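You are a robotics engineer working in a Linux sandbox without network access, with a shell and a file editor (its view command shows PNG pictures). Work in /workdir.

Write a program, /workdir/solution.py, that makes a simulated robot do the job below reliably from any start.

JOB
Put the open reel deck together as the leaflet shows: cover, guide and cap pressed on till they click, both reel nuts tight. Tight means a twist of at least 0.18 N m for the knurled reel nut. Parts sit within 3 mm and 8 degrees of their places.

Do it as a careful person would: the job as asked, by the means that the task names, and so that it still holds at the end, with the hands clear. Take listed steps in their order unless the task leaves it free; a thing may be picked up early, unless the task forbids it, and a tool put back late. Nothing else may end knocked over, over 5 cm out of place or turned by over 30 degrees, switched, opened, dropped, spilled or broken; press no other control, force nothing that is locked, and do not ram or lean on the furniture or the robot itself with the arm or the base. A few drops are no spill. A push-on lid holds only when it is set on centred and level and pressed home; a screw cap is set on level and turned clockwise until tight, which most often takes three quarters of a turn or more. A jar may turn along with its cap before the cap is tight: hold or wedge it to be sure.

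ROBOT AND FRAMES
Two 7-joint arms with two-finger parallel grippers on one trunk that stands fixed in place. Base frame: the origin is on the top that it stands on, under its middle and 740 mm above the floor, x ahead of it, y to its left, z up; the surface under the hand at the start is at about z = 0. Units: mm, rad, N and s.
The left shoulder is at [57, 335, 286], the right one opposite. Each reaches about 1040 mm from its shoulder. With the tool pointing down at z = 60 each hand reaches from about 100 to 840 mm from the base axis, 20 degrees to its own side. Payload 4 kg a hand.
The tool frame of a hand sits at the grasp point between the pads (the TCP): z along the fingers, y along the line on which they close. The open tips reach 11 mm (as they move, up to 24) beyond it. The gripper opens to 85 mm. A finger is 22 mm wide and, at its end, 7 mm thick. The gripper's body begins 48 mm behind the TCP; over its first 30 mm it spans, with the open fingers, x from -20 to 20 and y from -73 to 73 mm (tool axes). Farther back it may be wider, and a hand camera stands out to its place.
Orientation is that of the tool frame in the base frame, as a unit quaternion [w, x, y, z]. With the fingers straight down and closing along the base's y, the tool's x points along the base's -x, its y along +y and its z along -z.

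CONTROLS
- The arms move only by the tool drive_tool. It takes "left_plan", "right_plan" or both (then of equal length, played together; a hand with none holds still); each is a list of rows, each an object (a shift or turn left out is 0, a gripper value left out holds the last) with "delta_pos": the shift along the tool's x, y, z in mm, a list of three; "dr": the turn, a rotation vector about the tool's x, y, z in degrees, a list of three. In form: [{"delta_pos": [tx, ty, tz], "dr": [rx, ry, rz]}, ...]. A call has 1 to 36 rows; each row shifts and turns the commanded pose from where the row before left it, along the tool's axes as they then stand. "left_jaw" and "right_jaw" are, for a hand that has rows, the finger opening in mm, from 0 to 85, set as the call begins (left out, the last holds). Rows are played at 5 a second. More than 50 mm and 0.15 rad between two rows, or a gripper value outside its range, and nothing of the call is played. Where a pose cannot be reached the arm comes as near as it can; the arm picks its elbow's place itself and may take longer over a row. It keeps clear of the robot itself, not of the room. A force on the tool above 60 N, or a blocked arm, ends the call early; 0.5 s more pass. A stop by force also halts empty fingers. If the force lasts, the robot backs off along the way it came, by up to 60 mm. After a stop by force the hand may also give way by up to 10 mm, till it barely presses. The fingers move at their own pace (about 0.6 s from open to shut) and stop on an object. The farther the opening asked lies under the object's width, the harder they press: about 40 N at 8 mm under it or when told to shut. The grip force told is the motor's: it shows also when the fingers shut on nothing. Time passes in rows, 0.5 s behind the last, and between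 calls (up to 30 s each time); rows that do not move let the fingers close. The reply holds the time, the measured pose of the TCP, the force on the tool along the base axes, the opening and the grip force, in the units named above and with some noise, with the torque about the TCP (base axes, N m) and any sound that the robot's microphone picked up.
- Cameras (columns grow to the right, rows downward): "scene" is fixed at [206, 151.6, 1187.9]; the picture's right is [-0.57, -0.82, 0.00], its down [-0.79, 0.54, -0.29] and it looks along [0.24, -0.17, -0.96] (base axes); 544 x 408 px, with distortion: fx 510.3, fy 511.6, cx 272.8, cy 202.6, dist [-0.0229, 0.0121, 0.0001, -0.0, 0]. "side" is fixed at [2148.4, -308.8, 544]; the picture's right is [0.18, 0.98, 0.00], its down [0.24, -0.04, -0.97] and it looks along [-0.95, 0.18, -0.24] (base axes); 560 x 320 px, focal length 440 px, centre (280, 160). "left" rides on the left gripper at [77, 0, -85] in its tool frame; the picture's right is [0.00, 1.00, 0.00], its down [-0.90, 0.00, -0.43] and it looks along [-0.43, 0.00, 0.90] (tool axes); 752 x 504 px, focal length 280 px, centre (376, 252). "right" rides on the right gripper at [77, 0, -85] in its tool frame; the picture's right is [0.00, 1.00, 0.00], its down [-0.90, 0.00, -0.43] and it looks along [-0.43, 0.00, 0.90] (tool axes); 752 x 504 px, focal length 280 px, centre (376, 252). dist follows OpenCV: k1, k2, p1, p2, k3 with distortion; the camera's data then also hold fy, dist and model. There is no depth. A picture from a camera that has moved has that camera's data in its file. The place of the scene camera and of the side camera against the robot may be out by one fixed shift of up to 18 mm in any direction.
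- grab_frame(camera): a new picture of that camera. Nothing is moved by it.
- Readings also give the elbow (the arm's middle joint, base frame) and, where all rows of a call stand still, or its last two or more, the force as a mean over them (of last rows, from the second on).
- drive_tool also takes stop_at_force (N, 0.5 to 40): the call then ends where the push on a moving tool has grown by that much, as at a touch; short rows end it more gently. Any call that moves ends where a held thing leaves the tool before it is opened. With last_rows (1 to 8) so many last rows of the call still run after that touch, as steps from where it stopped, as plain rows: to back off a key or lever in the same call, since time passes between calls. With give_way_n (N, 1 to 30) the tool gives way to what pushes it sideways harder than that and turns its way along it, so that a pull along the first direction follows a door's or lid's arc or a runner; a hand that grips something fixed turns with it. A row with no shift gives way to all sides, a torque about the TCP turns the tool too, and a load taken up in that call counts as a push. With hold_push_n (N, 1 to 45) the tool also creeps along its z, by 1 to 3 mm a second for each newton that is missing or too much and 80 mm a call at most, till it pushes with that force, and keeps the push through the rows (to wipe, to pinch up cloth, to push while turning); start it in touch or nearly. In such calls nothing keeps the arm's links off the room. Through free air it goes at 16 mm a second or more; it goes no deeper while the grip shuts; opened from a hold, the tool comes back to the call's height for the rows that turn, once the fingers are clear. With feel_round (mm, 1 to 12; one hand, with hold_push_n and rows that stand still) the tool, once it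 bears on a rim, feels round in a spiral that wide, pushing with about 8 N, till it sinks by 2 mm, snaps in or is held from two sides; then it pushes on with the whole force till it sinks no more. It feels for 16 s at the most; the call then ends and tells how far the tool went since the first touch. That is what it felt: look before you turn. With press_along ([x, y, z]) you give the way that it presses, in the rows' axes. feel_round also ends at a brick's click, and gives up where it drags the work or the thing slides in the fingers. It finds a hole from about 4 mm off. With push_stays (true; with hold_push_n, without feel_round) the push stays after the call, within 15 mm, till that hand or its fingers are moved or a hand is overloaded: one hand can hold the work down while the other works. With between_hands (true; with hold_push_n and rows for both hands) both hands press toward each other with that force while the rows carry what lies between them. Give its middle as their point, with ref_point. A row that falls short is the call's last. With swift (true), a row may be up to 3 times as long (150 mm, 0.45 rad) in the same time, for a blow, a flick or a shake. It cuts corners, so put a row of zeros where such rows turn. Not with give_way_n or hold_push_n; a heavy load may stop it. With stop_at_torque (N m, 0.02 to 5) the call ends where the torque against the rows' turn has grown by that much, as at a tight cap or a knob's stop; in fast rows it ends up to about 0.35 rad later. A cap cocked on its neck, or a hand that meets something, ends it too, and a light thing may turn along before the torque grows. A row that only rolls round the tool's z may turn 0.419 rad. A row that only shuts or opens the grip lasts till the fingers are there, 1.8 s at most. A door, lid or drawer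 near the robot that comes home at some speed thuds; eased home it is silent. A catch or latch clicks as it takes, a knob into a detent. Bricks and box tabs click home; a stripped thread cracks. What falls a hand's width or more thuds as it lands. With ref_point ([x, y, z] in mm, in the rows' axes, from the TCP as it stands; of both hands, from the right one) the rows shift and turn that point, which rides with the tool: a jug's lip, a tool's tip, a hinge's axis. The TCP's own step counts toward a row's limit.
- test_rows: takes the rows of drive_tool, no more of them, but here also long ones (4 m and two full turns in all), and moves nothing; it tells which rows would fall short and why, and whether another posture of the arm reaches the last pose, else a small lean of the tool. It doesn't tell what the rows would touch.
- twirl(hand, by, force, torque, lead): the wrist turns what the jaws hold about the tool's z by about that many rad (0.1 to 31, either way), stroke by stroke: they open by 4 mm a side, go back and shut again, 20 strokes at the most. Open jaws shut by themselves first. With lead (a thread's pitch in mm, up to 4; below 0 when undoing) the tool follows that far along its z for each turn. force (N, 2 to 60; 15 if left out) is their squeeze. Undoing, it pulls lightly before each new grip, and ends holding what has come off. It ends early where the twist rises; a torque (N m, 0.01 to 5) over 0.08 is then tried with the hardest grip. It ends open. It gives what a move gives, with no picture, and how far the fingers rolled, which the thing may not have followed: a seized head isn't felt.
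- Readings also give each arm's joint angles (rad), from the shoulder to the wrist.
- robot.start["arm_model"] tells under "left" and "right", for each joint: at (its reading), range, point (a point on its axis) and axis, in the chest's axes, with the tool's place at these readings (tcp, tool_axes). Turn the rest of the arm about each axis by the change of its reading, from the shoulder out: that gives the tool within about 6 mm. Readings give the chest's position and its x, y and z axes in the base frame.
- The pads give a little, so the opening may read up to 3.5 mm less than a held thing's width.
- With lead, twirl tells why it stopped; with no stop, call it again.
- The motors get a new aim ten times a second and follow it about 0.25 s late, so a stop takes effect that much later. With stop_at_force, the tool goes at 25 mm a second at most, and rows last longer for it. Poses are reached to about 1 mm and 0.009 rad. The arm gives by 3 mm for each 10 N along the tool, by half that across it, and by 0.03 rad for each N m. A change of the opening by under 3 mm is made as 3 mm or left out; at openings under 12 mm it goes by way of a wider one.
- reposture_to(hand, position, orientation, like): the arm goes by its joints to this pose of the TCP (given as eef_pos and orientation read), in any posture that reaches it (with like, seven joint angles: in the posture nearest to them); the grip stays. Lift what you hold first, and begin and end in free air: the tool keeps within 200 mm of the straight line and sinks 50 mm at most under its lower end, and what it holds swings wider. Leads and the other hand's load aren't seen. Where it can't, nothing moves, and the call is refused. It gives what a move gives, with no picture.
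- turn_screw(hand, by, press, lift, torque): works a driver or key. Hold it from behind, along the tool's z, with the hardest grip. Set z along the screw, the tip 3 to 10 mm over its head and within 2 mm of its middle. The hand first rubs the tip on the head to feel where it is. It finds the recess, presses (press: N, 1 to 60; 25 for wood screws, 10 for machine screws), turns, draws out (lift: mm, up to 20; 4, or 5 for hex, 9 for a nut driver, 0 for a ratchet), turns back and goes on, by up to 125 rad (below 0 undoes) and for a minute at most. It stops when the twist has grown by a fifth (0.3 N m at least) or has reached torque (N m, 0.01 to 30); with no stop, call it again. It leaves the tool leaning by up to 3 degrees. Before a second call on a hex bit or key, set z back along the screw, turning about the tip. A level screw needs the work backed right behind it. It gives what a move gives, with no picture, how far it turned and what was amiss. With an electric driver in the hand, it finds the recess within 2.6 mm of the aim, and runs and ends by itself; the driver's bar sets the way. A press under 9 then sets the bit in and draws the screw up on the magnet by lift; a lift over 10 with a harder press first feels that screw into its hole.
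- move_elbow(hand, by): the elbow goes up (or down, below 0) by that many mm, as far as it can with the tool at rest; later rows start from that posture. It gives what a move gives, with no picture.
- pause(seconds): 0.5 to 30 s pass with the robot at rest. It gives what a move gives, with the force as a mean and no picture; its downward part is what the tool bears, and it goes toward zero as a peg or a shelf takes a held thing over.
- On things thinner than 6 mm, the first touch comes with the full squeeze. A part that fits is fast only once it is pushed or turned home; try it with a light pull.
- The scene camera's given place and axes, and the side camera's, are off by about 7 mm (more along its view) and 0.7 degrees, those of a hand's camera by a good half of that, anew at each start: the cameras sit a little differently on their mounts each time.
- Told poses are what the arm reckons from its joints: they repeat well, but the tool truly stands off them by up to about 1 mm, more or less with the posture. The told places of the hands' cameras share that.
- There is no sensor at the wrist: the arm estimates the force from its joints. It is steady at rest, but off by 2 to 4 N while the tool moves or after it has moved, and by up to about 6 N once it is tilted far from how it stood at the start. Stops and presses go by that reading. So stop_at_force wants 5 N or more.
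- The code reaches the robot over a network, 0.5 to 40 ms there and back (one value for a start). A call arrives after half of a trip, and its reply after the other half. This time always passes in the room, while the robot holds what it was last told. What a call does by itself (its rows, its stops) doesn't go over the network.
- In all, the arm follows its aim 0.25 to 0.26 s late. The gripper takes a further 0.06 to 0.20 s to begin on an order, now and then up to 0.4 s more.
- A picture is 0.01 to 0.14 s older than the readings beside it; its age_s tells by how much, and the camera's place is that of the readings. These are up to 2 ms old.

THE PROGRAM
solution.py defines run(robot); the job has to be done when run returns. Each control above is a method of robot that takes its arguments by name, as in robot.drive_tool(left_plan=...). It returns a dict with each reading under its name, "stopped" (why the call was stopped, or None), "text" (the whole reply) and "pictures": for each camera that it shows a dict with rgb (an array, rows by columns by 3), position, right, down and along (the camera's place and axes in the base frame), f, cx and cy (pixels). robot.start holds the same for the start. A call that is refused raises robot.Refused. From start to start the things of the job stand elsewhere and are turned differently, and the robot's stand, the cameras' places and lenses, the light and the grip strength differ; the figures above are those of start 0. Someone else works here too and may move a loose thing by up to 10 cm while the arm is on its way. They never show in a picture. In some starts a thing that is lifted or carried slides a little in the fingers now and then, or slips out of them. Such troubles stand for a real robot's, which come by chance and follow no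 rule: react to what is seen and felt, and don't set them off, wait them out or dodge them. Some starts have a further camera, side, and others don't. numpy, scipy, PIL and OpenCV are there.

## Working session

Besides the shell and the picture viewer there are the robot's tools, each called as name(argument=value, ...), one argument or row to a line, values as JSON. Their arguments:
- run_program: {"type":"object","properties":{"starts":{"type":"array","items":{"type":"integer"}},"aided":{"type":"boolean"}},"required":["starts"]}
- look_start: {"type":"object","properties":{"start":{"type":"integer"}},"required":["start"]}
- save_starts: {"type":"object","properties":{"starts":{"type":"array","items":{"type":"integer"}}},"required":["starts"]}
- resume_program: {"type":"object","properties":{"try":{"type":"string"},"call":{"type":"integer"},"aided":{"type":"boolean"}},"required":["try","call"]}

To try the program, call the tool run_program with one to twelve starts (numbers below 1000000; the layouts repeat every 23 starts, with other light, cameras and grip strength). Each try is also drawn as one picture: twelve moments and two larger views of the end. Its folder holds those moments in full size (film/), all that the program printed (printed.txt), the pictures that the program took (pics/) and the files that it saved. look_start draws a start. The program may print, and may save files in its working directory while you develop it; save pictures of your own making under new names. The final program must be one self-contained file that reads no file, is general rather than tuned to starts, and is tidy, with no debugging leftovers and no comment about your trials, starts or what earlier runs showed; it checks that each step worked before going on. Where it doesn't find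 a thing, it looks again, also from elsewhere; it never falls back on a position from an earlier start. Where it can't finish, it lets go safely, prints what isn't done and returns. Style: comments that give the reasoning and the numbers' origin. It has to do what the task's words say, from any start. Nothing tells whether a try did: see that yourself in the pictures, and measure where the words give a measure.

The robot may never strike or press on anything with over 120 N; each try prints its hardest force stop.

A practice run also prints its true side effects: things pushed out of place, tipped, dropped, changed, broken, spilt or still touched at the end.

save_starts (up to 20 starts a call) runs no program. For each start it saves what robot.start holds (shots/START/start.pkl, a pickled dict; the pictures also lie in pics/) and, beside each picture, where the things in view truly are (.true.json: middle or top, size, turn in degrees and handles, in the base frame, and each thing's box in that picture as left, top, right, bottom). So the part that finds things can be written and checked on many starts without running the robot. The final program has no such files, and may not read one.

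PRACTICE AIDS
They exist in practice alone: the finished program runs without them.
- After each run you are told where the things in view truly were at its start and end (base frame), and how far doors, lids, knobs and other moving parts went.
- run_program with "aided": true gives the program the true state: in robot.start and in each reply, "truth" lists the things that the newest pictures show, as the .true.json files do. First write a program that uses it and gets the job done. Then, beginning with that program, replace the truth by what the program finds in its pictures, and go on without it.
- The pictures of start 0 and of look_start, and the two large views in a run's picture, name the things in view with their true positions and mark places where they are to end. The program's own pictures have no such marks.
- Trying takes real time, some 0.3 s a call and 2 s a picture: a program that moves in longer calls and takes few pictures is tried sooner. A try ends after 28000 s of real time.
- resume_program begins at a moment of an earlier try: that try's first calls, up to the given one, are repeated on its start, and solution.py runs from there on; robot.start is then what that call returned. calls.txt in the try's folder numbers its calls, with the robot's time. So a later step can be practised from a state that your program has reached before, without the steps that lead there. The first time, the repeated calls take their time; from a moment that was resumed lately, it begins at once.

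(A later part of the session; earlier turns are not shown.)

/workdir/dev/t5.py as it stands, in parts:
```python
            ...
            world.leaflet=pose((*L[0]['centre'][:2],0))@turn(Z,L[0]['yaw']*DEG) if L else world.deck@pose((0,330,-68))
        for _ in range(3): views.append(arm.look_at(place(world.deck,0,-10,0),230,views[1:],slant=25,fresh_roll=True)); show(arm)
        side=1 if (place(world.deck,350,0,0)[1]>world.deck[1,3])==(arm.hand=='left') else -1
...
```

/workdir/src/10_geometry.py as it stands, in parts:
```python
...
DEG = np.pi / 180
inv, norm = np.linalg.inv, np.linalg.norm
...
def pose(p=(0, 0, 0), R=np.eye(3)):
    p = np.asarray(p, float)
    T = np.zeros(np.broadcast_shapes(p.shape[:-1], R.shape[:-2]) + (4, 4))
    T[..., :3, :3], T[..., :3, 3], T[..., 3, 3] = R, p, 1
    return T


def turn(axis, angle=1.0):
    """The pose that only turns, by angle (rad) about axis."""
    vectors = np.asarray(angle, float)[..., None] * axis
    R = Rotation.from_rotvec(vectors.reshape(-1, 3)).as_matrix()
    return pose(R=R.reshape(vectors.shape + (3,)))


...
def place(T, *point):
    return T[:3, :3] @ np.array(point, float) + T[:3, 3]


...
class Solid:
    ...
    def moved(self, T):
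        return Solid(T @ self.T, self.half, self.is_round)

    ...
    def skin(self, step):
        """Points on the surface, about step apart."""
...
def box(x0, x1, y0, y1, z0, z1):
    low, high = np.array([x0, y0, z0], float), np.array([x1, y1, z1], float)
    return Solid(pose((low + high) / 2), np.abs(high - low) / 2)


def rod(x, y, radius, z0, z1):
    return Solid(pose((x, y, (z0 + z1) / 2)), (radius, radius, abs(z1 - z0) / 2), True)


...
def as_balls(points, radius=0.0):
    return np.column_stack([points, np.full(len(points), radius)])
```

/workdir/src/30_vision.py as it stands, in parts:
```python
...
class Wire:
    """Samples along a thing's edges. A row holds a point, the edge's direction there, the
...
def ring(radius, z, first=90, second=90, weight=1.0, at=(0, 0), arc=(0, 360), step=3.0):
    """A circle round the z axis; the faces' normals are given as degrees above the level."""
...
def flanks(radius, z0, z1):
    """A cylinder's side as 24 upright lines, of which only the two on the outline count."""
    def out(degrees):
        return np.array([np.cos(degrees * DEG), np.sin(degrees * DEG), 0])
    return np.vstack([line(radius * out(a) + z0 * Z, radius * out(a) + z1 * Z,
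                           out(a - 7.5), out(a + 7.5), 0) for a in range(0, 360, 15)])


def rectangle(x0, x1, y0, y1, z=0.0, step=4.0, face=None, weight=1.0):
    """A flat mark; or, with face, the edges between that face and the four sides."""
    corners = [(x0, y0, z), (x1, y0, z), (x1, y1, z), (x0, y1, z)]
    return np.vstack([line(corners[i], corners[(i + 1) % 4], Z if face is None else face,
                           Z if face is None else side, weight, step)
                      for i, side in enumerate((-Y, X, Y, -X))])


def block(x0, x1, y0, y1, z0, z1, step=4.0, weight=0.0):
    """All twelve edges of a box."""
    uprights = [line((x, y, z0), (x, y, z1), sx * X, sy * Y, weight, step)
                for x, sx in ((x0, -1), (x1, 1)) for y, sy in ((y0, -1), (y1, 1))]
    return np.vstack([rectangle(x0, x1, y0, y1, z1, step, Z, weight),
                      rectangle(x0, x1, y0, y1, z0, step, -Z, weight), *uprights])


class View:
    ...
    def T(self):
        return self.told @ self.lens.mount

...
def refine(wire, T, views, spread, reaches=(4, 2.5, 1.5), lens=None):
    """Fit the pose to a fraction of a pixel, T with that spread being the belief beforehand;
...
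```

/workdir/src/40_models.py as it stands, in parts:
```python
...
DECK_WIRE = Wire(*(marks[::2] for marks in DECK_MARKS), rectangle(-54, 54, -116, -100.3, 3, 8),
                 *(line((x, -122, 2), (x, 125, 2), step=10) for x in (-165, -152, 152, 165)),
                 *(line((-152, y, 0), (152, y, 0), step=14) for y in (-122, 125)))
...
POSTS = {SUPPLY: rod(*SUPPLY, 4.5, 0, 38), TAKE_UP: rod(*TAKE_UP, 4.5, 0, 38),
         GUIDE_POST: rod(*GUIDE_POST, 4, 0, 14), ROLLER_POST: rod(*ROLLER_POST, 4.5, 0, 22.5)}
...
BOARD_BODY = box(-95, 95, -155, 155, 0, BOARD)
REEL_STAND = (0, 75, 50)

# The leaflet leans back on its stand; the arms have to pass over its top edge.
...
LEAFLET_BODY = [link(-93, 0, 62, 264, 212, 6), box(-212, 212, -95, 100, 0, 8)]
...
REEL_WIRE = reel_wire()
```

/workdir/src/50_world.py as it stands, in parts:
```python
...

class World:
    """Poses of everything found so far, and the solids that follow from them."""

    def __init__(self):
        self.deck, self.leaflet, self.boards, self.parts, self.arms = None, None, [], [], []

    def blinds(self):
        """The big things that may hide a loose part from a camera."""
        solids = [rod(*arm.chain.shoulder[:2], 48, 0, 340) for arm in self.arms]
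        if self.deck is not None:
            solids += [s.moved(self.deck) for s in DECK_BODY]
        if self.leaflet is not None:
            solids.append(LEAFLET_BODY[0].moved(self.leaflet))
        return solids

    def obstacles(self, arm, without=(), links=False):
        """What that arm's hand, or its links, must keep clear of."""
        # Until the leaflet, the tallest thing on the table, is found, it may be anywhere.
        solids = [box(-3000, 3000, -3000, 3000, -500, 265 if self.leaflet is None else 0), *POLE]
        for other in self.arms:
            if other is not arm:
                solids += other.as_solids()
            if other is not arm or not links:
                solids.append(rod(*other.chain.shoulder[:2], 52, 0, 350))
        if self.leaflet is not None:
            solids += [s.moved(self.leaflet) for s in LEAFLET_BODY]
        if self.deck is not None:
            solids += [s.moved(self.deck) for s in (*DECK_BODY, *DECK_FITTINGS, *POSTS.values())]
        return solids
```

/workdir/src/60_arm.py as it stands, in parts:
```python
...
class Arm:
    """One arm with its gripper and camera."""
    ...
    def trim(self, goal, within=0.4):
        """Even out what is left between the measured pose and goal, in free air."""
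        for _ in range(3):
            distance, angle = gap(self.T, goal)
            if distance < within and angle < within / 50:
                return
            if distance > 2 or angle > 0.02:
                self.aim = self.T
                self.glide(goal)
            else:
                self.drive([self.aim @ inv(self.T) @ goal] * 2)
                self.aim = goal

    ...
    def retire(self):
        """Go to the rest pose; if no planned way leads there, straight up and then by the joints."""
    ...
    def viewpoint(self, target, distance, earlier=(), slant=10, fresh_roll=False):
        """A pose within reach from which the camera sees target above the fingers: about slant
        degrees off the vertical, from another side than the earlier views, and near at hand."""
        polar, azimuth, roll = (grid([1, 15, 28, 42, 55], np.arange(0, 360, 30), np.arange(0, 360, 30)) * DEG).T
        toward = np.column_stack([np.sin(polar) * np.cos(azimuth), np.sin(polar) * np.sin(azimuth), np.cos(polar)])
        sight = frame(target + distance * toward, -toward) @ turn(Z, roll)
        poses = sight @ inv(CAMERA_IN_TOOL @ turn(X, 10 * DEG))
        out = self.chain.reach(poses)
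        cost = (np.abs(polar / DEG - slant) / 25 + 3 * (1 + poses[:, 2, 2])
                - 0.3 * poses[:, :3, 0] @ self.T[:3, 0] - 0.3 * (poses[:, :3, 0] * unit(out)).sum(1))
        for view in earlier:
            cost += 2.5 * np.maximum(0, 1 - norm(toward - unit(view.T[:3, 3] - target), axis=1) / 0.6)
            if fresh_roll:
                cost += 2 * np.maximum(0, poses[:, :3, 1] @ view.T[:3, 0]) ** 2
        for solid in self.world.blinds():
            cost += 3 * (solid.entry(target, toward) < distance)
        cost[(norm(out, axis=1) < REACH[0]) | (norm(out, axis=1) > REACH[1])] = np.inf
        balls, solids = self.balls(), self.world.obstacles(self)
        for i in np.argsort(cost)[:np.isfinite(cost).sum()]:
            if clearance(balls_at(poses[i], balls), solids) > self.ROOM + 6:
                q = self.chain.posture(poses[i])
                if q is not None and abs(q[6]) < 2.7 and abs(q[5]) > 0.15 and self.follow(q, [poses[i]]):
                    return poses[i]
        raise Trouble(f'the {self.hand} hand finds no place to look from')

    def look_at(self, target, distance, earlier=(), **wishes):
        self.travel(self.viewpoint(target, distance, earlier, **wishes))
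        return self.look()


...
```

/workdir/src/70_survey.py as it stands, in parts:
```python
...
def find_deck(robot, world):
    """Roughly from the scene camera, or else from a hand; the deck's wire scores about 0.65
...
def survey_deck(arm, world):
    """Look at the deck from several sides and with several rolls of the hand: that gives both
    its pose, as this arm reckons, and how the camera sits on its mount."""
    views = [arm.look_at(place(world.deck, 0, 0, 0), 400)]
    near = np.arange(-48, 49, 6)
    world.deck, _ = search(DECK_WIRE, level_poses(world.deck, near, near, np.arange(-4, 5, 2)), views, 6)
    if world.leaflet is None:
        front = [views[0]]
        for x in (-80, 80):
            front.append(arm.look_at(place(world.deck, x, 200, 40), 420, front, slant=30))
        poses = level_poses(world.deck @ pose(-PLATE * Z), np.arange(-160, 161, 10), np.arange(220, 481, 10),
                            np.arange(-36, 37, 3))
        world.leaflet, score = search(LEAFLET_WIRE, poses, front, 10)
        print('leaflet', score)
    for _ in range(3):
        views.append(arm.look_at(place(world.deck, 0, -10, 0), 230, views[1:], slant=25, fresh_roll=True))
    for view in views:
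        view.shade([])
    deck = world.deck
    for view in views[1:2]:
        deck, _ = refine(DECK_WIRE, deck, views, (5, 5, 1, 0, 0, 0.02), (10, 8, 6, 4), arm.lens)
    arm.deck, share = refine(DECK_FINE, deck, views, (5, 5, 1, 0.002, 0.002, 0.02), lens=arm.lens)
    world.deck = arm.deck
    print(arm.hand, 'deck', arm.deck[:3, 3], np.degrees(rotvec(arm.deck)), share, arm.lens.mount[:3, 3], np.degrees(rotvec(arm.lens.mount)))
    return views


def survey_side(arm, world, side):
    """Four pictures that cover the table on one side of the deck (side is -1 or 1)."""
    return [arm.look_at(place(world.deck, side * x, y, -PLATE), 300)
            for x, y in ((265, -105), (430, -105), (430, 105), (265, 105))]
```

View /workdir/v/a.png

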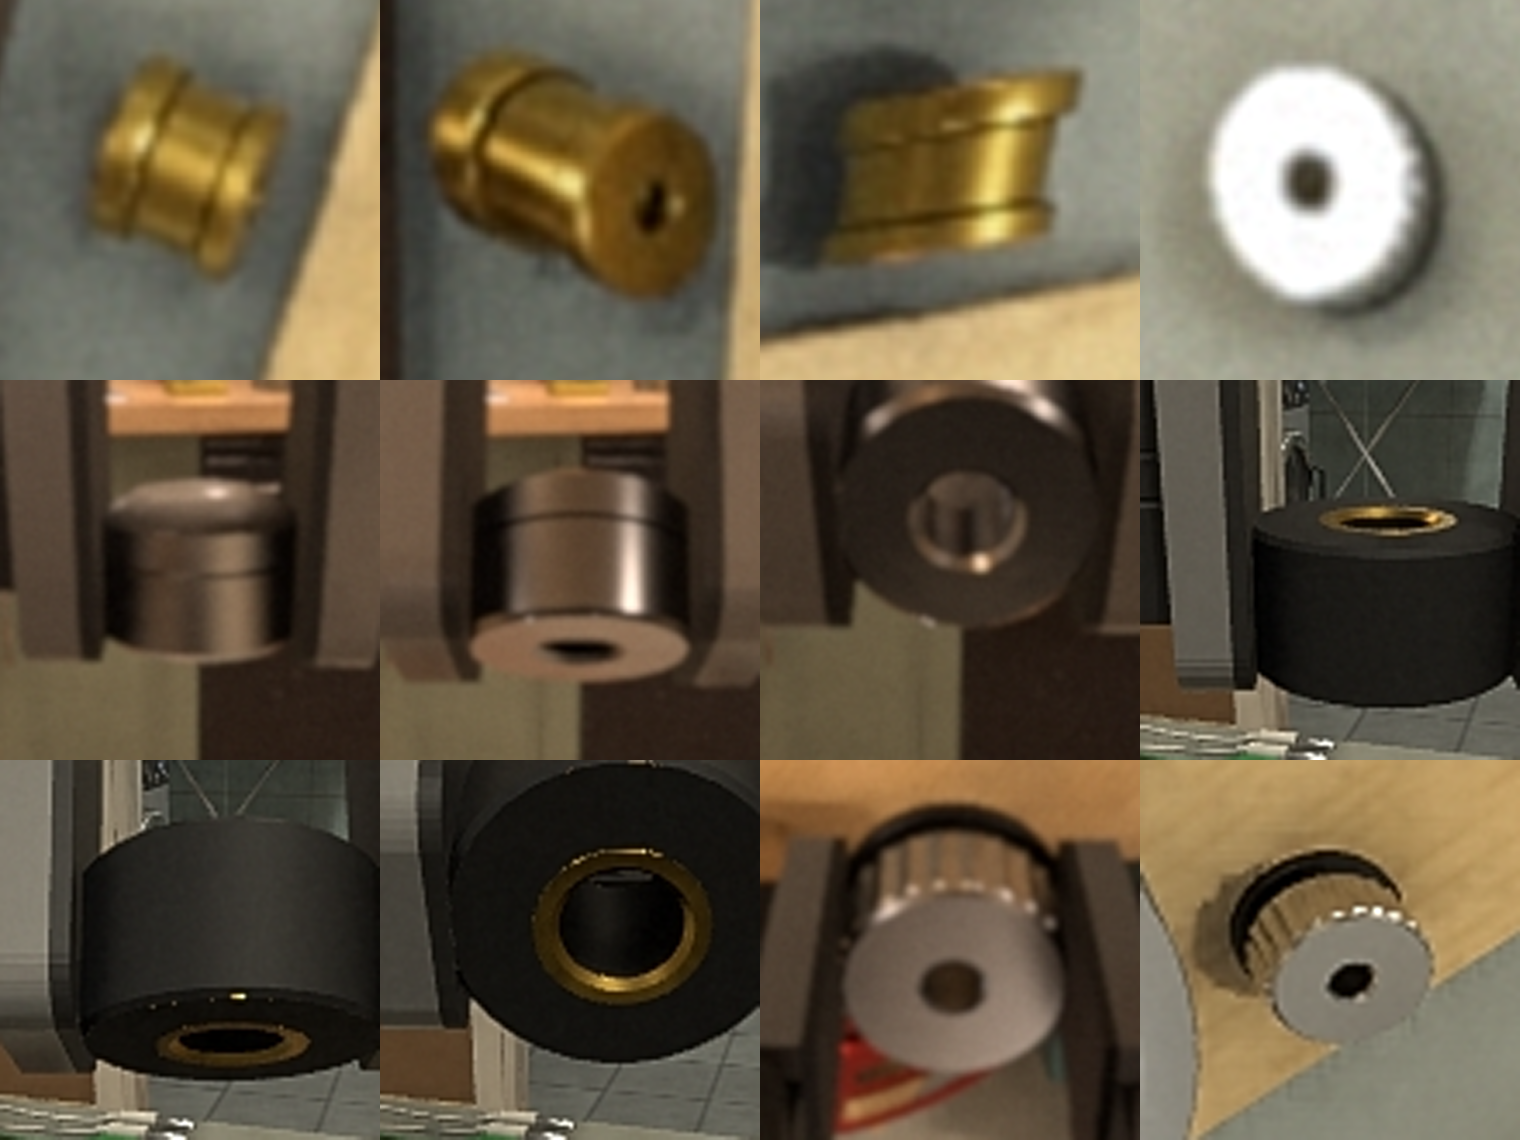

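```bash
cd /workdir && cat >> src/40_models.py <<'E'


class Kind:
    """A sort of part: its body, its wire model, its colour and the width at which it is gripped."""

    def __init__(self, body, wire, colour, width=None, either_way_up=False):
        self.body, self.wire, self.colour, self.either_way_up = body, wire, colour, either_way_up
        self.width, self.height = width or 2 * body.half[1], 2 * body.half[2]
        self.least_width = self.width - 5       # the pads give by up to 3.5 mm
        self.balls = as_balls(body.skin(max(5, body.half[0] / 5)))


def turned(radius, half, *details, crease=0.5):
    """The wire of a cylinder, with further details."""
    return Wire(ring(radius, half, 90, 0, crease), ring(radius, -half, -90, 0, crease),
                flanks(radius, -half, half), *details)


def on_both_faces(radius, half):
    return np.vstack([ring(radius, half), ring(radius, -half, -90, -90)])


COVER = Kind(box(-35.5, 35.5, -17.5, 17.5, -12, 12),
             Wire(block(-35.5, 35.5, -17.5, 17.5, -12, 12, weight=0.5), rectangle(-28, 28, -2, 2, 12, weight=0.5)),
             'teal')
ROLLER = Kind(rod(0, 0, 13, -7, 7), turned(13, 7, on_both_faces(6.3, 7), crease=0.2), 'dark', either_way_up=True)
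GUIDE = Kind(rod(0, 0, 12, -9, 9),
             Wire(ring(12, 9, 90, 0, 0.5), ring(12, -9, -90, 0, 0.5), ring(12, 5, -90, 0, 0.5), ring(12, -6, 90, 0, 0.5),
                  flanks(10, -5, 4), ring(3.5, -9, -90, -90, step=2)), 'brass')
CAP = Kind(rod(0, 0, 9.5, -6.5, 6.5),
           Wire(ring(9.5, 5, 60, 0, 0.5, step=2), ring(9.5, -6.5, -90, 0, 0.5, step=2), flanks(9.5, -6.5, 5),
                ring(3.8, -6.5, -90, -90, step=2)), 'chrome')
PLATTER = Kind(rod(0, 0, 26, -7, 7), turned(26, 7, on_both_faces(4.5, 7)), 'dark', either_way_up=True)
NUT = Kind(rod(0, 0, 14, -8.5, 8.5),
           Wire(ring(13, 8.5, 90, 0, 0.7), ring(14, -8.5, -90, 0, 0.5), ring(13.3, -5, 0, 0), flanks(13.3, -5, 8.5),
                on_both_faces(3.6, 8.5)), 'chrome', width=26.5)
REEL = Kind(rod(0, 0, 63.5, -6, 6), REEL_WIRE, None, width=9)
E
python3 - <<'E'
s=open('/workdir/src/50_world.py').read()
s=s.replace('''class World:''','''class Part:
    """One part: where it is (None while that isn't known) and whether it is on the deck yet."""

    def __init__(self, name, kind):
        self.name, self.kind = name, kind
        self.T, self.last_seen, self.fitted = None, None, False

    def solid(self):
        return self.kind.body.moved(self.T)


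class World:''')
s=s.replace('''            solids.append(LEAFLET_BODY[0].moved(self.leaflet))
        return solids
''','''            solids.append(LEAFLET_BODY[0].moved(self.leaflet))
        return solids + [p.solid() for p in self.parts if p.kind is REEL and p.T is not None and p not in without]
''').replace("def blinds(self):","def blinds(self, without=()):")
s=s.replace('''*POSTS.values())]
        return solids
''','''*POSTS.values())]
        for board in self.boards:
            solids += [s.moved(board) for s in (BOARD_BODY, *BOARD_POSTS)]
        return solids + [p.solid() for p in self.parts if p.T is not None and p not in without]
''')
open('/workdir/src/50_world.py','w').write(s)
s=open('/workdir/src/40_models.py').read()
s=s.replace("REEL_STAND = (0, 75, 50)\n","BOARD_POSTS = [rod(0, 75, 13, 0, 44), rod(0, 75, 4.5, 0, 54),\n               *(rod(x, y, 4, 0, 18) for x in (-45.5, 45.5) for y in (-38, -114))]\nREEL_STAND = (0, 75, 50)\n")
open('/workdir/src/40_models.py','w').write(s)
s=open('/workdir/src/70_survey.py').read()
s=s.replace('''    for _ in range(3):
        views.append(arm.look_at(place(world.deck, 0, -10, 0), 230, views[1:], slant=25, fresh_roll=True))
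''','''    for _ in range(4):
        views.append(arm.look_at(place(world.deck, 0, -10, 0), 240, views, slant=42, fresh_roll=True))
''')
s=s.replace('''    deck = world.deck
    for view in views[1:2]:
        deck, _ = refine(DECK_WIRE, deck, views, (5, 5, 1, 0, 0, 0.02), (10, 8, 6, 4), arm.lens)
''','''    deck, _ = refine(DECK_WIRE, world.deck, views, (5, 5, 0, 0, 0, 0.02), (10, 8, 6, 4), arm.lens)
''')
open('/workdir/src/70_survey.py','w').write(s)
s=open('/workdir/src/60_arm.py').read()
s=s.replace("np.abs(polar / DEG - slant) / 25 + 3 * (1 + poses[:, 2, 2])","np.abs(polar / DEG - slant) / 12 + 3 * (1 + poses[:, 2, 2])")
open('/workdir/src/60_arm.py','w').write(s)
s=open('/workdir/dev/e2.py').read()
s=s[:s.index('def run')]+'''
KINDS={'head cover':COVER,'rubber pinch roller':ROLLER,'brass tape guide':GUIDE,'roller cap':CAP,'reel platter':PLATTER,'knurled reel nut':NUT,'silver tape reel':REEL,'empty red reel':REEL}
def run(robot):
    world=World(); world.arms=[Arm(robot,h,world) for h in ('right','left')]
    for arm in world.arms: arm.retire()
    find_deck(robot,world); D={}; TT={(t['name'],tuple(t['centre'])):t for t in robot.start['truth']}; have=set()
    for arm in world.arms:
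        D[arm.hand+'_deck']=[v.rec for v in survey_deck(arm,world)]
        side=1 if (place(world.deck,350,0,0)[1]>world.deck[1,3])==(arm.hand=='left') else -1
        D[arm.hand+'_side']=[v.rec for v in survey_side(arm,world,side)]; D[arm.hand+'_s']=side
        D[arm.hand+'_mount']=arm.lens.mount; D[arm.hand+'_T']=arm.deck
        for r in D[arm.hand+'_deck']+D[arm.hand+'_side']: TT.update({(t['name'],tuple(t['centre'])):t for t in r['truth']})
        for k,t in TT.items():
            if k in have: continue
            have.add(k); T=pose(t['centre'])@turn(Z,t.get('yaw',0)*DEG)
            if t['name'] in KINDS: p=Part(t['name'],KINDS[t['name']]); p.T=T; world.parts.append(p)
            if 'board' in t['name']: T[2,3]=0; world.boards.append(T)
        D[arm.hand+'_close']=[]
        for p in world.parts:
            if (inv(world.deck)@p.T)[0,3]*side>0 and p.kind is not REEL:
                views=[]
                for k in range(2): views.append(arm.look_at(p.T[:3,3],180,views,slant=28))
                D[arm.hand+'_close'].append((p.name,p.T,[v.rec for v in views]))
        arm.retire()
    D['leaflet']=world.leaflet; D['truth']=list(TT.values())
    pickle.dump(D,open('survey.pkl','wb'))
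    print('cpu',time.process_time())
'''
open('/workdir/dev/e2.py','w').write(s)
E
sed -i 's/for _ in range(3): views.append(arm.look_at(place(world.deck,0,-10,0),230,views\[1:\],slant=25/for _ in range(4): views.append(arm.look_at(place(world.deck,0,-10,0),240,views,slant=42/' dev/t5.py; python3 dev/t5.py 0 | head -18; python3 dev/build.py dev/e2.py
```

```text
right [523. -14. 367.] [ 0.04  0.13 -0.99] [ 0.43  0.55 -0.24  0.95  0.04  1.54 -0.63] -10 94 1
right [267.  -9. 400.] [ 0.23  0.33 -0.91] [ 0.68 -0.13 -0.27  1.76 -0.04  1.09 -1.53] 4 106 1
right [280. 175. 388.] [ 0.45  0.27 -0.85] [ 1.03  0.33 -0.51  1.39  0.65  1.19 -0.02] -12 133 1
right [468.  58. 202.] [ 0.32 -0.35 -0.88] [ 0.84  0.8  -0.36  1.17  0.72  1.46  0.43] -16 144 1
right [460.  19. 205.] [ 0.45 -0.   -0.89] [ 0.46  0.55 -0.7   1.73  0.96  0.96  1.53] -22 162 1
right [514. -35. 205.] [ 0.    0.45 -0.89] [ 0.35  0.53  0.03  1.6  -0.57  0.94 -1.57] 0 228 1
right [573. -74. 165.] [-0.45  0.57 -0.69] [-0.09  1.13 -0.62  0.89 -0.19  1.55  0.81] -33 258 1
right [ 386. -230.  204.] [ 0.01  0.   -1.  ] [ 0.04  0.22 -0.31  1.99  0.08  0.94  0.12] -5 273 1
right [ 265. -343.  204.] [ 0.01  0.   -1.  ] [-0.23 -0.11 -0.14  2.33 -0.02  0.91  0.61] 2 281 1
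right [ 122. -189.  204.] [ 0.01  0.   -1.  ] [ 0.08 -0.38 -0.72  2.41 -0.28  1.03 -0.11] 27 290 1
right [242. -77. 204.] [ 0.01  0.   -1.  ] [ 0.19  0.24 -0.91  2.05  0.25  0.95 -0.71] -13 298 1
right [ 422. -499.  370.] [ 0. -0. -1.] [-0.44  0.21  0.    1.42  0.    1.51  0.  ] 0 317 2
left [534.  26. 369.] [ 0.01  0.   -1.  ] [ 0.49  0.65 -0.22  0.75  0.14  1.75 -0.64] 11 335 2
left [468. -20. 202.] [ 0.32  0.35 -0.88] [ 0.76  0.73 -0.41  1.31  0.74  1.4   0.4 ] 17 358 2
left [460.  19. 205.] [ 0.45 -0.   -0.89] [ 0.35  0.5  -0.74  1.83  0.98  0.91  1.53] 21 376 2
left [514.  72. 205.] [-0.   -0.45 -0.89] [ 0.25  0.51 -0.    1.64 -0.56  0.95 -1.5 ] 1 440 2
left [557.  99. 183.] [-0.37 -0.5  -0.78] [-0.09  0.95 -0.5   1.07 -0.22  1.45  0.35] 25 465 2
left [728. 104. 198.] [ 0.23  0.12 -0.97] [ 0.38  0.94 -0.11  0.75  0.31  1.3   0.06] 7 479 2
957 lines
```

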